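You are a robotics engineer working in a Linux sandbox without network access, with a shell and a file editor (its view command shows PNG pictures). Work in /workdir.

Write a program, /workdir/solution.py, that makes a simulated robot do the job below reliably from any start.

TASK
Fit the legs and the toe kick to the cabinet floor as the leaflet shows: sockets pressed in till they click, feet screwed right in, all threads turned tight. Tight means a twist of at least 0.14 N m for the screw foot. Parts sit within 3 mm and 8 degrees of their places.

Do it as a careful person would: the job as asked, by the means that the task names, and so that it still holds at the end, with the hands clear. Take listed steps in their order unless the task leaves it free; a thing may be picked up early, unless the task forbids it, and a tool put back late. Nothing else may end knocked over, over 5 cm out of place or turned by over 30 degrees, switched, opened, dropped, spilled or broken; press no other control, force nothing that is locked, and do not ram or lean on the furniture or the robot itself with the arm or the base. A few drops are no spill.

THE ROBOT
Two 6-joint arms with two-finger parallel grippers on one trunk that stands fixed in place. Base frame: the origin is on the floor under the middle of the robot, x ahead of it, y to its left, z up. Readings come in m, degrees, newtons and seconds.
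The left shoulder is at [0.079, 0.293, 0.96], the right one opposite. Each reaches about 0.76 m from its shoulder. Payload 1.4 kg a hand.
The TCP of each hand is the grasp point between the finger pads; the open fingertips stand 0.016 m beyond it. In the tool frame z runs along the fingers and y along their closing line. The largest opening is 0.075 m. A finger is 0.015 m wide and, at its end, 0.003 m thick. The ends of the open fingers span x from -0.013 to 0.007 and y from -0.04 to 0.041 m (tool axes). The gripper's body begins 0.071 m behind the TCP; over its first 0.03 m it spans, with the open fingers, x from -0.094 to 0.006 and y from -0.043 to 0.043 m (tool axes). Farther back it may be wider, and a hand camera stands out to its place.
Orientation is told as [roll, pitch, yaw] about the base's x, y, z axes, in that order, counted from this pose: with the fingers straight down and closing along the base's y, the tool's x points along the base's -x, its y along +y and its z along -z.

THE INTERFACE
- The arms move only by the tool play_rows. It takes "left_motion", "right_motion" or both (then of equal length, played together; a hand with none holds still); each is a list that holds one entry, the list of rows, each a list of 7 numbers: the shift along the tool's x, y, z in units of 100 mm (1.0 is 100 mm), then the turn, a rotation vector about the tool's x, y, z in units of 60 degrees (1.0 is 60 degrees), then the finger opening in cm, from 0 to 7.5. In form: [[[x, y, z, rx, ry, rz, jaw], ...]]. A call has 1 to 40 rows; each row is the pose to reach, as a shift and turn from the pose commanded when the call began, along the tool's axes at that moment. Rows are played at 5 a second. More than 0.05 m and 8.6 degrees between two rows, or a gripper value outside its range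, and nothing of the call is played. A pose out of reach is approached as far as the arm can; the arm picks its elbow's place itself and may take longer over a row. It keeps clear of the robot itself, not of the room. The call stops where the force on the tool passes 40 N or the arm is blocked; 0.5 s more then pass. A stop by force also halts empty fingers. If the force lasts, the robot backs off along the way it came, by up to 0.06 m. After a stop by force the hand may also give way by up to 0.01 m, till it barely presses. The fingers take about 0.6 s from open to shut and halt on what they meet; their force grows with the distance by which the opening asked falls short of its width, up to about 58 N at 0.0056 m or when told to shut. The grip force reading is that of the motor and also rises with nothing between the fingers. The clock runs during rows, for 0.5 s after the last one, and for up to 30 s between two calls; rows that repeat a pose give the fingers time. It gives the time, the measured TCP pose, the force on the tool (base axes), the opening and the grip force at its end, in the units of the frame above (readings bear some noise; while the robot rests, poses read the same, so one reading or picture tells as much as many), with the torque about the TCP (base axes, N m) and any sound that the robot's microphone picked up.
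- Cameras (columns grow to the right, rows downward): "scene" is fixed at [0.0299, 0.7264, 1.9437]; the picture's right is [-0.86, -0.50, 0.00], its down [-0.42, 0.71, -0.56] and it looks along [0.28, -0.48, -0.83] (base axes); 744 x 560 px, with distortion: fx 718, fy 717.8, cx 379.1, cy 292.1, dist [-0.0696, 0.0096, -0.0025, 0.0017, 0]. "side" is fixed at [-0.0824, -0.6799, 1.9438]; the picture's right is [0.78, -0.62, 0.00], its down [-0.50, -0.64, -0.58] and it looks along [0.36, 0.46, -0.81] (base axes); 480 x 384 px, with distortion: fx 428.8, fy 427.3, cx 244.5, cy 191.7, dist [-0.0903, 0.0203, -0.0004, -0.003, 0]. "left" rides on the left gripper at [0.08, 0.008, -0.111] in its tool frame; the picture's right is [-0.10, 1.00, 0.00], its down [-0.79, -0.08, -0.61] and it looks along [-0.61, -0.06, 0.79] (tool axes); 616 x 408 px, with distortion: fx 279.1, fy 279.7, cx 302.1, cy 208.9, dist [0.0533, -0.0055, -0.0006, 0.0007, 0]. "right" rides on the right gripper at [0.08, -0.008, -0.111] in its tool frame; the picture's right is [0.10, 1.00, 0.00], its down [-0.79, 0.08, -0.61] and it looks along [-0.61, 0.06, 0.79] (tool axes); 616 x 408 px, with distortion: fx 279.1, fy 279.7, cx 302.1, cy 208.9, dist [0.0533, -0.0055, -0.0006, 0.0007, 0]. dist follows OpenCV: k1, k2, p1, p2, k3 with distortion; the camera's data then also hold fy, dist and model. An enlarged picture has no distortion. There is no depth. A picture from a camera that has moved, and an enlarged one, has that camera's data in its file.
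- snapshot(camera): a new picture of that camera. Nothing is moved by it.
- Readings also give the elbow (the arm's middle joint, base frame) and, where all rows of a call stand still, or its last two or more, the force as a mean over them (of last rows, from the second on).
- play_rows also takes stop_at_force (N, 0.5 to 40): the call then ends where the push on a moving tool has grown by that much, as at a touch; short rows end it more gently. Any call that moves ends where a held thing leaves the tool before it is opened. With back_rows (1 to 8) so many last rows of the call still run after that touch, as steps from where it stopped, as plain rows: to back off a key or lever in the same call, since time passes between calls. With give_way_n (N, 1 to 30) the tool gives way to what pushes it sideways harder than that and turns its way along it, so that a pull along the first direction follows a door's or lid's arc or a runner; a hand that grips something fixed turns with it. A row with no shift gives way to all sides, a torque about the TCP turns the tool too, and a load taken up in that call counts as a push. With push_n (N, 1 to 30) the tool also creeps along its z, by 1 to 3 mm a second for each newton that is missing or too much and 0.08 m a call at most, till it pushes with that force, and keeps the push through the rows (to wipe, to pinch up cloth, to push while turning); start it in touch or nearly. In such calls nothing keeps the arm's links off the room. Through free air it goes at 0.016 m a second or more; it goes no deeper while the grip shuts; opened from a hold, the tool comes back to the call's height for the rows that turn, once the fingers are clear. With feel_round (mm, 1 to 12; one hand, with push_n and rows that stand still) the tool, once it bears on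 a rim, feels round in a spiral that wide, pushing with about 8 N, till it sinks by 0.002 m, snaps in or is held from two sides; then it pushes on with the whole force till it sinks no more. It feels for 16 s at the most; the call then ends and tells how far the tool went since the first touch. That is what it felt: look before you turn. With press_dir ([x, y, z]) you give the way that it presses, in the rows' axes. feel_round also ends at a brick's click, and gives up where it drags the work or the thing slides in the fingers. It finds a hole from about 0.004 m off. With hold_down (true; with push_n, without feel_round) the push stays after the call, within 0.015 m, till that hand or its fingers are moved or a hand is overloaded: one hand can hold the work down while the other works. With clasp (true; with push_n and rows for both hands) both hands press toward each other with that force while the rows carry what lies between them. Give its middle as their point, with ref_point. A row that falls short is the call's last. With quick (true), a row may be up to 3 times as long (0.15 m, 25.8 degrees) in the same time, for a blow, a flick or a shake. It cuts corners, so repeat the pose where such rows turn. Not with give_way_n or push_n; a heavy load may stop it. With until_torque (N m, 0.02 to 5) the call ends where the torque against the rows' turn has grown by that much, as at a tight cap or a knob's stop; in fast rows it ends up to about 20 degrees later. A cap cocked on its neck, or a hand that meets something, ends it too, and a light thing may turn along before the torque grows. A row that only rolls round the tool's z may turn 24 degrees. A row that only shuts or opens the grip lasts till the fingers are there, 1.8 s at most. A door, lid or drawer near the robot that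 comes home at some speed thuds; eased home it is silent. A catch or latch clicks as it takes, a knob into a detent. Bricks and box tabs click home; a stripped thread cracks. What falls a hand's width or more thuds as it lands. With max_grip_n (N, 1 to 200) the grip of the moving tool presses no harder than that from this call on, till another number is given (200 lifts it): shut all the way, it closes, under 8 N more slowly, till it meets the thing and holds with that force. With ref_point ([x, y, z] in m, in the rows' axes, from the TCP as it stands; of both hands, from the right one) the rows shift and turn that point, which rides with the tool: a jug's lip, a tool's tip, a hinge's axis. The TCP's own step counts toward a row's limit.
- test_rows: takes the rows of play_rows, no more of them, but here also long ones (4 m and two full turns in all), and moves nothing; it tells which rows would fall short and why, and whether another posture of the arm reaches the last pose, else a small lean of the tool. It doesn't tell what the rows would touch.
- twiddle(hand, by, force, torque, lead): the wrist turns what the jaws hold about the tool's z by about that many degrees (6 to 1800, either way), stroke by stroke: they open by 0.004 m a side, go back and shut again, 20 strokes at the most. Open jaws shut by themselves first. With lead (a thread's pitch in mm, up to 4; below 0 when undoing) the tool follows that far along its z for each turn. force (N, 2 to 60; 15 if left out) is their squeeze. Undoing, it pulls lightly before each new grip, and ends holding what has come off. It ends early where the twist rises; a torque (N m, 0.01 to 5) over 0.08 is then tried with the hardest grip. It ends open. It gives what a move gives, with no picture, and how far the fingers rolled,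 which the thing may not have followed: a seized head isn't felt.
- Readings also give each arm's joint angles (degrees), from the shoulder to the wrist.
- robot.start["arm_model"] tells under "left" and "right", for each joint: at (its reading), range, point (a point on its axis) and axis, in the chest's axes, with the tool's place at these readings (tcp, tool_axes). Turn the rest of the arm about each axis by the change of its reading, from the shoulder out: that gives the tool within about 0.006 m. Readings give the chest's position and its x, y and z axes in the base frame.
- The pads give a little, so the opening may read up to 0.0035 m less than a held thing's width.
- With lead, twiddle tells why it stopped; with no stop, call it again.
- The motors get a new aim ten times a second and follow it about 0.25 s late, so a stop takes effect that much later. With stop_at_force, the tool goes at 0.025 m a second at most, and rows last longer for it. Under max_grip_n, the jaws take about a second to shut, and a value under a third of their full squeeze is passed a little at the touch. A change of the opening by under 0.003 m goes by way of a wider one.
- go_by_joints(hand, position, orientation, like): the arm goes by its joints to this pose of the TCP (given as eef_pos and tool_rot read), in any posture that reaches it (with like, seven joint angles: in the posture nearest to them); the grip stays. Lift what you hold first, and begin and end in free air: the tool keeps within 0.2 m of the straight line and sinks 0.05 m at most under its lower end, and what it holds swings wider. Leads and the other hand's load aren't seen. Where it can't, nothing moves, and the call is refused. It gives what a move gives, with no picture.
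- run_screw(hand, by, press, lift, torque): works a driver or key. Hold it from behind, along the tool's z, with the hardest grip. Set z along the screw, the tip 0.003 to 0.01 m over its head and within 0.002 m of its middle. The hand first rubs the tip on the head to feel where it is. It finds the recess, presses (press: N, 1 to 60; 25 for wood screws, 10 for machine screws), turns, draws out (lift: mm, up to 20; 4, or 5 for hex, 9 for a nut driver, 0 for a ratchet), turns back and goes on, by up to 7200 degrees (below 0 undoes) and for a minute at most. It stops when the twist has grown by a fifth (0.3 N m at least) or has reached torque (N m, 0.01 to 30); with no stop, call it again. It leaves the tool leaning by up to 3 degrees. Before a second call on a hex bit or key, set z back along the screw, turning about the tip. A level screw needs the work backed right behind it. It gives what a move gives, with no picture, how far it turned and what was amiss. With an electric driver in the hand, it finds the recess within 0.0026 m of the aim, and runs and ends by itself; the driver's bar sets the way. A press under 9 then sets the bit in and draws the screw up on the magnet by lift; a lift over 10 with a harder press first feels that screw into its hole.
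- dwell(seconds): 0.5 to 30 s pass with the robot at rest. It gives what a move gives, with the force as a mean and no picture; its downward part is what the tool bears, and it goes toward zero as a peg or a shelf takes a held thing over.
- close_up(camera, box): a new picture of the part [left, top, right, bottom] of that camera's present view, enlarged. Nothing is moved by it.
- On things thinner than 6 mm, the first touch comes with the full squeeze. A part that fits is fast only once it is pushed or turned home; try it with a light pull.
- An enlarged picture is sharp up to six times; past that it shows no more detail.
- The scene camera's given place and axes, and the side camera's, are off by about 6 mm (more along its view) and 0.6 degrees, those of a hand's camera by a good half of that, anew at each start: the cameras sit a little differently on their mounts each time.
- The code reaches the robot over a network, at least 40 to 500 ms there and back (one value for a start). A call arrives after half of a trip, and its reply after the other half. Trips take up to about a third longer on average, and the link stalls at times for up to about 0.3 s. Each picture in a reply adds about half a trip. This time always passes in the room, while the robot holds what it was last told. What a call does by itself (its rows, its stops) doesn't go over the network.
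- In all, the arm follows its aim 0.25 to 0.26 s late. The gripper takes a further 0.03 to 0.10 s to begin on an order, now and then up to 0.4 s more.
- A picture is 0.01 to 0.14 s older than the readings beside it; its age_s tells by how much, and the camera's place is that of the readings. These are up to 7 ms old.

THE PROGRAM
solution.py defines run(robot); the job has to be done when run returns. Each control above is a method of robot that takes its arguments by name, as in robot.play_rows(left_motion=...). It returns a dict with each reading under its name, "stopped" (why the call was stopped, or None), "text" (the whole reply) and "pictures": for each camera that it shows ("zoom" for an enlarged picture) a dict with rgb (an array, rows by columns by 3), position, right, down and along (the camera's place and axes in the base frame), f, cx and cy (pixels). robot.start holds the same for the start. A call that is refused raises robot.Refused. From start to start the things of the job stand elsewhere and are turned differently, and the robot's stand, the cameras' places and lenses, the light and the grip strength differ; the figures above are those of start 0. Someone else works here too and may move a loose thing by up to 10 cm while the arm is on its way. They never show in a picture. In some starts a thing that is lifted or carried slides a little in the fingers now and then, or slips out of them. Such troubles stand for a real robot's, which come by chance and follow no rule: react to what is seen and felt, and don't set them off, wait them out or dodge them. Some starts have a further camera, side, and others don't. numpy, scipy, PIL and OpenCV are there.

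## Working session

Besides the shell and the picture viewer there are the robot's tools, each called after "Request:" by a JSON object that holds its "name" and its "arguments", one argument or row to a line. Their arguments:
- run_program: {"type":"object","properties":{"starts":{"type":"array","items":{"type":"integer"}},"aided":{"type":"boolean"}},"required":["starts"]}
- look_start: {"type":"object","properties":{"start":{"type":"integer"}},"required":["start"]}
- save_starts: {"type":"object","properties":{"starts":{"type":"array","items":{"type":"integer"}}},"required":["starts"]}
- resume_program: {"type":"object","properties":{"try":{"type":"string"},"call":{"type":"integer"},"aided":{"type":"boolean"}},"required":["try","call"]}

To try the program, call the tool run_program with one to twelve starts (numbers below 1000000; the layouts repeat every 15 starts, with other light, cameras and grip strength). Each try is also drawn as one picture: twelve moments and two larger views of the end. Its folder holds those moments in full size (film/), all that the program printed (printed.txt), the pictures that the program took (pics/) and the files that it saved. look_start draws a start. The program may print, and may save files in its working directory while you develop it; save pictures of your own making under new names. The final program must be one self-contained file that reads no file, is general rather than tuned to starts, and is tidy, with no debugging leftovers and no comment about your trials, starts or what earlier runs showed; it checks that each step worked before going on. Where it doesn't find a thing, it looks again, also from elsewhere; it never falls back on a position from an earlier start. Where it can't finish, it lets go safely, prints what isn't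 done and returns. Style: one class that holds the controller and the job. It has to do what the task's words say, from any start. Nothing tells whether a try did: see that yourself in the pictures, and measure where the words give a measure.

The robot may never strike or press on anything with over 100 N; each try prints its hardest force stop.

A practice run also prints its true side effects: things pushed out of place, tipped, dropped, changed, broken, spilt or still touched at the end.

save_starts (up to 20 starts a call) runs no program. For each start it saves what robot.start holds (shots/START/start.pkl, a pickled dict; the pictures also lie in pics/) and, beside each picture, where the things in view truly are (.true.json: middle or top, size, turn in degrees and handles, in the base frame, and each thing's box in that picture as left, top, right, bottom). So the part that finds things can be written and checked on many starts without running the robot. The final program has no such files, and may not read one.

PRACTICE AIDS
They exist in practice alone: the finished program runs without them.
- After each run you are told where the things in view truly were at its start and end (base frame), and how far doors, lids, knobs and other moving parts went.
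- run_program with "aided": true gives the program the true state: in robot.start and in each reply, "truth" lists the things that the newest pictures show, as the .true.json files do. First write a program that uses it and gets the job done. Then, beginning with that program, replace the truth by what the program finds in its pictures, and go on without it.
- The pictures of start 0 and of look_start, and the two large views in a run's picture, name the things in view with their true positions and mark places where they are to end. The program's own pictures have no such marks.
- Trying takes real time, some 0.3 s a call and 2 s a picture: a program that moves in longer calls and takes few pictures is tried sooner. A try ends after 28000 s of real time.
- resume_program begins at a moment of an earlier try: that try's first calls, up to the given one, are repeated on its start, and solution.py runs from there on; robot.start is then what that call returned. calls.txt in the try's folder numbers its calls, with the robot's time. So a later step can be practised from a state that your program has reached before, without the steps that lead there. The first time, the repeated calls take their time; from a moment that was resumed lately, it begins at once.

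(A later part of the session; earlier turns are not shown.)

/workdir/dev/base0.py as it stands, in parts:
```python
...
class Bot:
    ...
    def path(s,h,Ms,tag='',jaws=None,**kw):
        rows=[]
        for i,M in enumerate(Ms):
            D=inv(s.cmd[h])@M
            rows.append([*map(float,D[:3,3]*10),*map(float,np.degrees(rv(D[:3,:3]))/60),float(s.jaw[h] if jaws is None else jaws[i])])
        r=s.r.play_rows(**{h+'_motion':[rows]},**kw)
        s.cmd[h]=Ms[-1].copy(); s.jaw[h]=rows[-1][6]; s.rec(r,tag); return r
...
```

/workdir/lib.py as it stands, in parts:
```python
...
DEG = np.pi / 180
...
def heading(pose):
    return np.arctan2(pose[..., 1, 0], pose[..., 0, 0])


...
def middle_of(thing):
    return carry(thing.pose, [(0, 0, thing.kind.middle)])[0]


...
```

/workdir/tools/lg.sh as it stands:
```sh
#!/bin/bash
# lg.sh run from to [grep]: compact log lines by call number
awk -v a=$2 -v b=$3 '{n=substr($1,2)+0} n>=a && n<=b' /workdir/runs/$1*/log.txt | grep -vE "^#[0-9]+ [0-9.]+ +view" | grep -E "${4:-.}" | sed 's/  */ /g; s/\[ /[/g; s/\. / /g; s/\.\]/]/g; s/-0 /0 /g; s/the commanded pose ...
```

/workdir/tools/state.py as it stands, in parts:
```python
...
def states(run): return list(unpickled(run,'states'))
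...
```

View /tmp/a1.png

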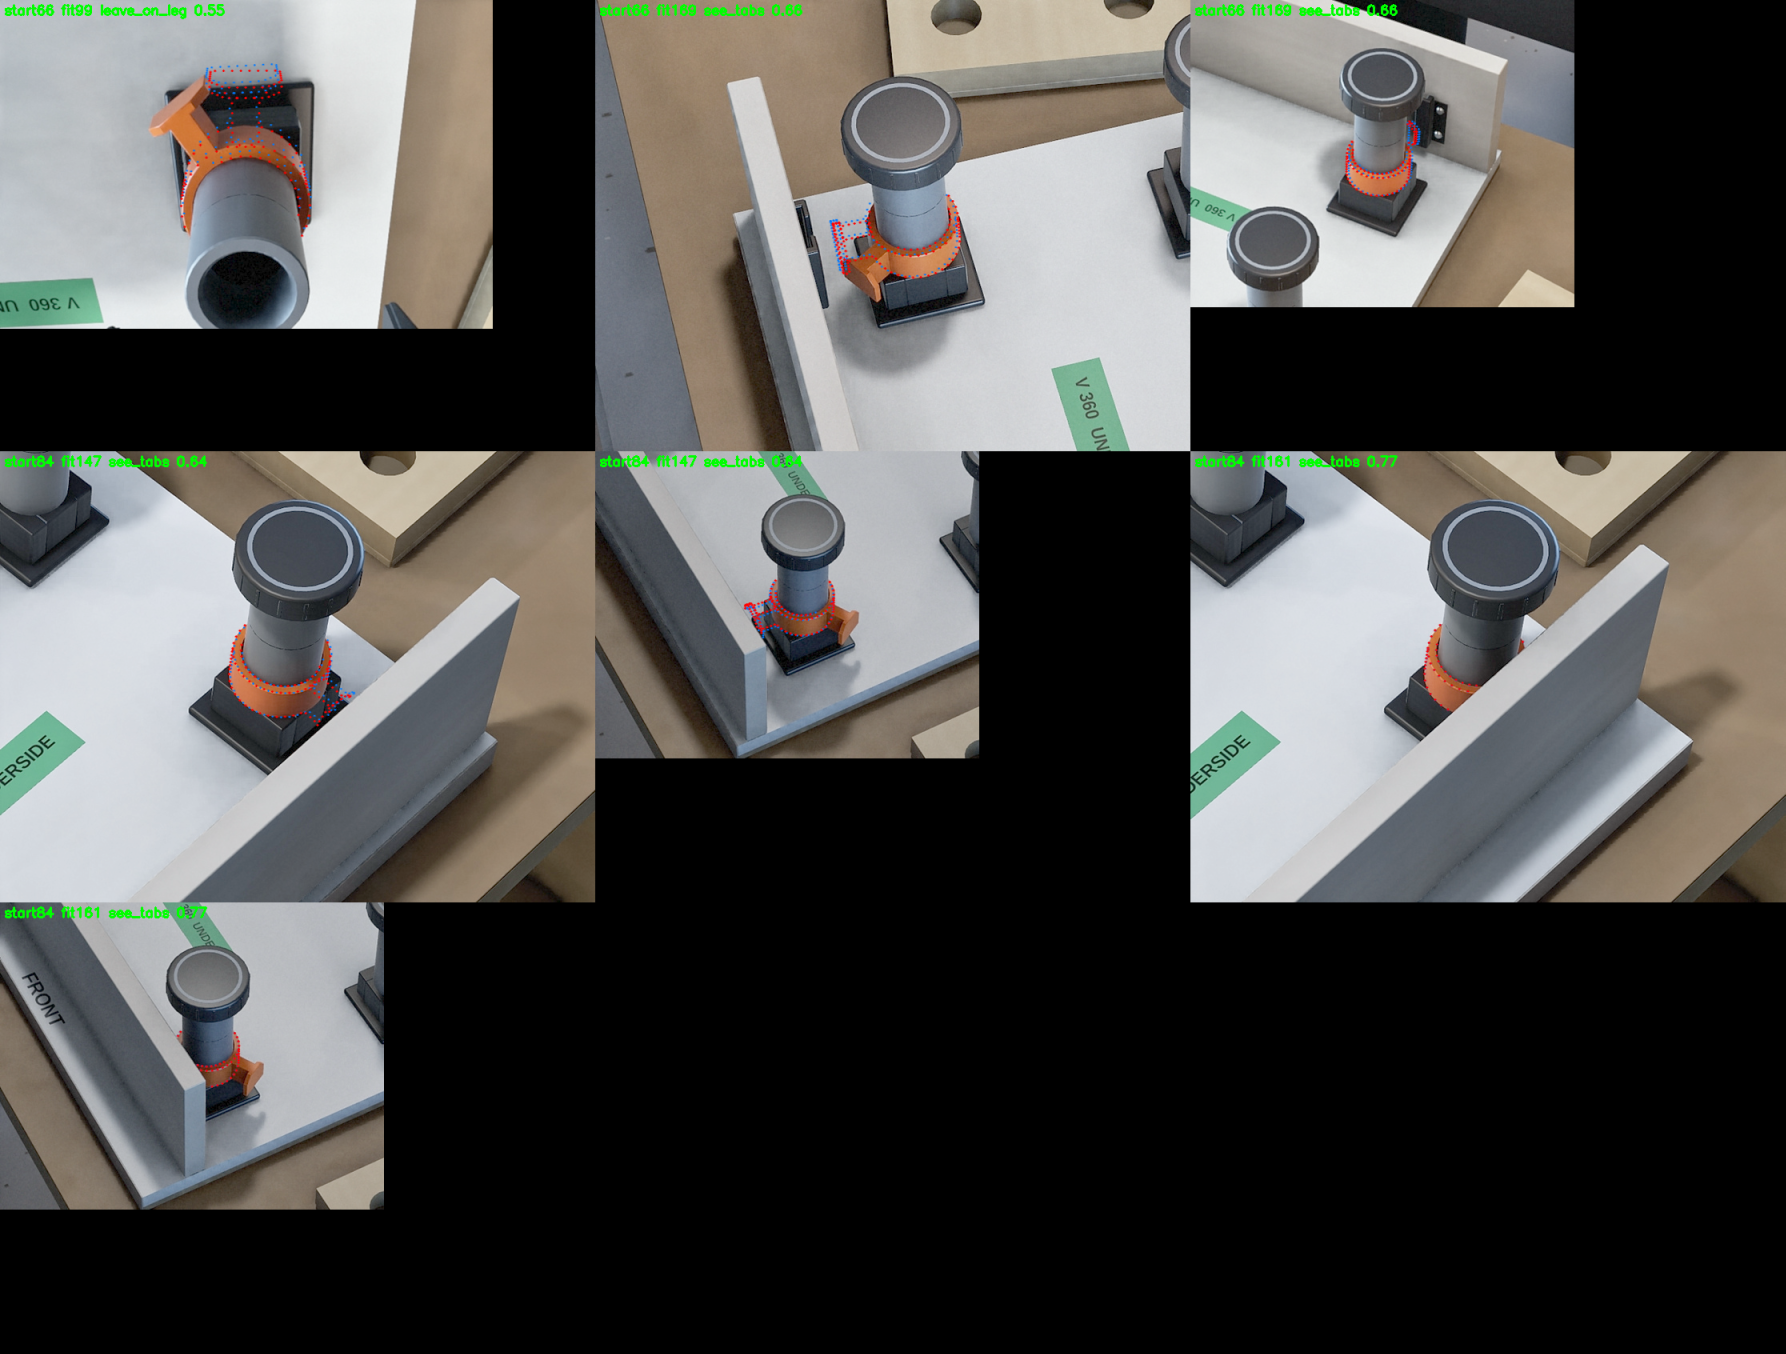

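```bash
cd /workdir && export OMP_NUM_THREADS=1; for r in 66 84; do echo == $r; W=150 tools/lg.sh 022_start$r 0 414 'CLIP|GRASP.*(clip|kick)|TROUBLE' | sed -E 's/^#([0-9]+) [0-9.]+/\1/; s/moved \[[^]]*\]//' | head -20; done; cat > /tmp/t.py <<'E'
import sys; sys.path.insert(0,'/workdir/tools')
from state import *
for run in ('022_start66','022_start84'):
    for k,st in states(run):
        c=[((middle_of(t)*1000).round()[:2].tolist(),round(heading(t.pose)/DEG)) for t in st['loose'] if t.kind.name=='clip']
        if c and (k<70 or k>250): print(run,k,c)
E
timeout 100 python3 /tmp/t.py
```

```text
== 66
78 TROUBLE in next_step RuntimeError("the socket isn't where it was seen") ['next_step:2394', 'next_step:2301', 'advance:1772', 'fetch:1643', '
373 fit69 refit<look_closely CLIP v[94]  at [155.6 -230.4 2.8 -0.2 -0.3 166.5] score 0.90 n 112
374 GRASP right clip [156 -230 12] pitch 0 joints [7 68 47 64 -1 68]
379 fit70 regard_load<fetch CLIP v[95]  at [154.9 -230.7 38.5 -0.6 0.5 166.3] score 0.88 n 89
381 fit71 regard_load<take_aim CLIP v[96]  at [-76.3 -122 138.6 -1.2 0 -0.4] score 0.88 n 89
390 fit73 regard_load<leave_on_leg CLIP v[97]  at [-76.6 -121.8 47.8 -0.5 -0.5 0.3] score 0.93 n 32
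394 fit74 leave_on_leg<deliver CLIP v[98]  at [-76.4 -121.4 47.8 0.3 0.5 -0.1] score 0.92 n 50
396 fit75 refit<look_closely CLIP v[99]  at [281 -382.3 4.5 0 0.3 164.8] score 0.78 n 103
397 GRASP right clip [281 -382 13] pitch 35 joints [-6 68 53 23 -3 -2]
403 fit76 regard_load<fetch CLIP v[100]  at [278.1 -382 36.9 0.5 0.4 164.8] score 0.80 n 68
405 fit77 regard_load<set_down CLIP v[101]  at [-73.8 0.5 65.1 0.2 0.2 -135.6] score 0.81 n 68
412 fit78 refit<look_closely CLIP v[102]  at [-74.4 0.7 19 0 0.1 -134.7] score 0.76 n 98
== 84
257 fit48 refit<look_closely CLIP v[64]  at [-54.6 -429.1 1.7 -0.1 0 37.2] score 0.11 n 120
258 fit49 refit<look_closely CLIP v[65]  at [-55.7 -416.6 0.1 -0.1 0 38.5] score 0.20 n 120
258 TROUBLE in next_step RuntimeError("the clip isn't where it was seen") ['next_step:2394', 'next_step:2301', 'advance:1772', 'fetch:1643', 'l
276 fit52 refit<look_closely CLIP v[76]  at [-131.5 -399.2 4.2 -0.2 0.1 -70.7] score 0.65 n 122
278 fit53 refit<look_closely CLIP v[77]  at [-131.6 -399.8 5 -0.3 0.2 -67.5] score 0.67 n 119
279 GRASP right clip [-132 -400 14] pitch 0 joints [-36 35 113 35 1 31]
286 fit54 regard_load<fetch CLIP v[78]  at [-131.4 -402.3 35.7 -1 0.3 -67.3] score 0.61 n 111
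286 fit55 regard_load<fetch CLIP v[78]  at [-131.3 -402.5 35.5 -1.3 0.5 -68 ] score 0.62 n 111
288 fit56 regard_load<take_aim CLIP v[79]  at [-75.6 -121.7 140.5 0 2.2 -0.3] score 0.67 n 112
288 fit57 regard_load<take_aim CLIP v[79]  at [-75.6 -121.6 140.4 0.1 2.2 -0.4] score 0.67 n 112
296 fit59 regard_load<leave_on_leg CLIP v[80]  at [-76 -120.2 49.4 0.2 -0.1 0 ] score 0.58 n 78
296 fit60 regard_load<leave_on_leg CLIP v[80]  at [-76.2 -120.3 50.1 0.6 -0.4 1.5] score 0.58 n 79
300 fit61 leave_on_leg<deliver CLIP v[81]  at [-75.9 -119.7 48.3 0.2 0.5 -0.8] score 0.64 n 85
304 GRASP right toe kick [201 -38 56] pitch 33 joints [19 62 50 39 -12 -76]
326 GRASP nip right clip [277 -174 8] pitch 45 joints [7 76 44 18 -1 -47] way [-57 -40 0]
328 fit71 refit<look_closely CLIP v[91]  at [276.2 -174.1 2.3 -0.1 -0.2 -80.4] score 0.85 n 105
356 GRASP nip right clip [238 -199 8] pitch 40 joints [3 69 52 21 0 -2] way [-67 -22 0]
358 fit74 refit<look_closely CLIP v[102]  at [238.3 -200.2 3.1 -0.2 -0.3 -69.6] score 0.87 n 100
386 fit77 refit<look_closely CLIP v[113]  at [174.2 -225 2.7 -0.2 -0.1 -97.8] score 0.87 n 112
387 GRASP right clip [174 -225 12] pitch 30 joints [-2 65 55 38 -18 -37]
022_start66 54 [([153.0, -231.0], 167), ([279.0, -383.0], 165)]
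022_start66 279 [([153.0, -231.0], 167), ([279.0, -383.0], 165)]
022_start66 296 [([153.0, -231.0], 167), ([279.0, -383.0], 165)]
022_start66 315 [([153.0, -231.0], 167), ([279.0, -383.0], 165)]
022_start66 333 [([153.0, -231.0], 167), ([279.0, -383.0], 165)]
022_start66 354 [([153.0, -231.0], 167), ([279.0, -383.0], 165)]
022_start66 371 [([153.0, -231.0], 167), ([279.0, -383.0], 165)]
022_start66 394 [([279.0, -383.0], 165)]
022_start66 412 [([-74.0, 1.0], -135)]
022_start66 438 [([-76.0, 121.0], 4)]
022_start84 55 [([-59.0, -436.0], 37), ([277.0, -174.0], -81)]
022_start84 254 [([-59.0, -436.0], 37), ([277.0, -174.0], -81)]
022_start84 261 [([277.0, -174.0], -81)]
022_start84 274 [([277.0, -174.0], -81), ([-132.0, -396.0], -73)]
022_start84 300 [([277.0, -174.0], -81)]
022_start84 326 [([277.0, -174.0], -81)]
022_start84 356 [([238.0, -199.0], -70)]
022_start84 384 [([173.0, -223.0], -98)]
```

```bash
cd /workdir; ls; wc -l src/*.py
```

```text
__pycache__
build.sh
dev
lib.py
old
pics
runs
shots
solution.py
src
start0
tools
   233 src/a_geometry.py
   128 src/b_camera.py
   199 src/c_shapes.py
    76 src/d_parts.py
   189 src/e_search.py
   281 src/f_plan.py
   280 src/j_control.py
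   172 src/k_survey.py
   199 src/l_handle.py
   275 src/m_job.py
   297 src/n_kick.py
     4 src/z_run.py
  2333 total
```

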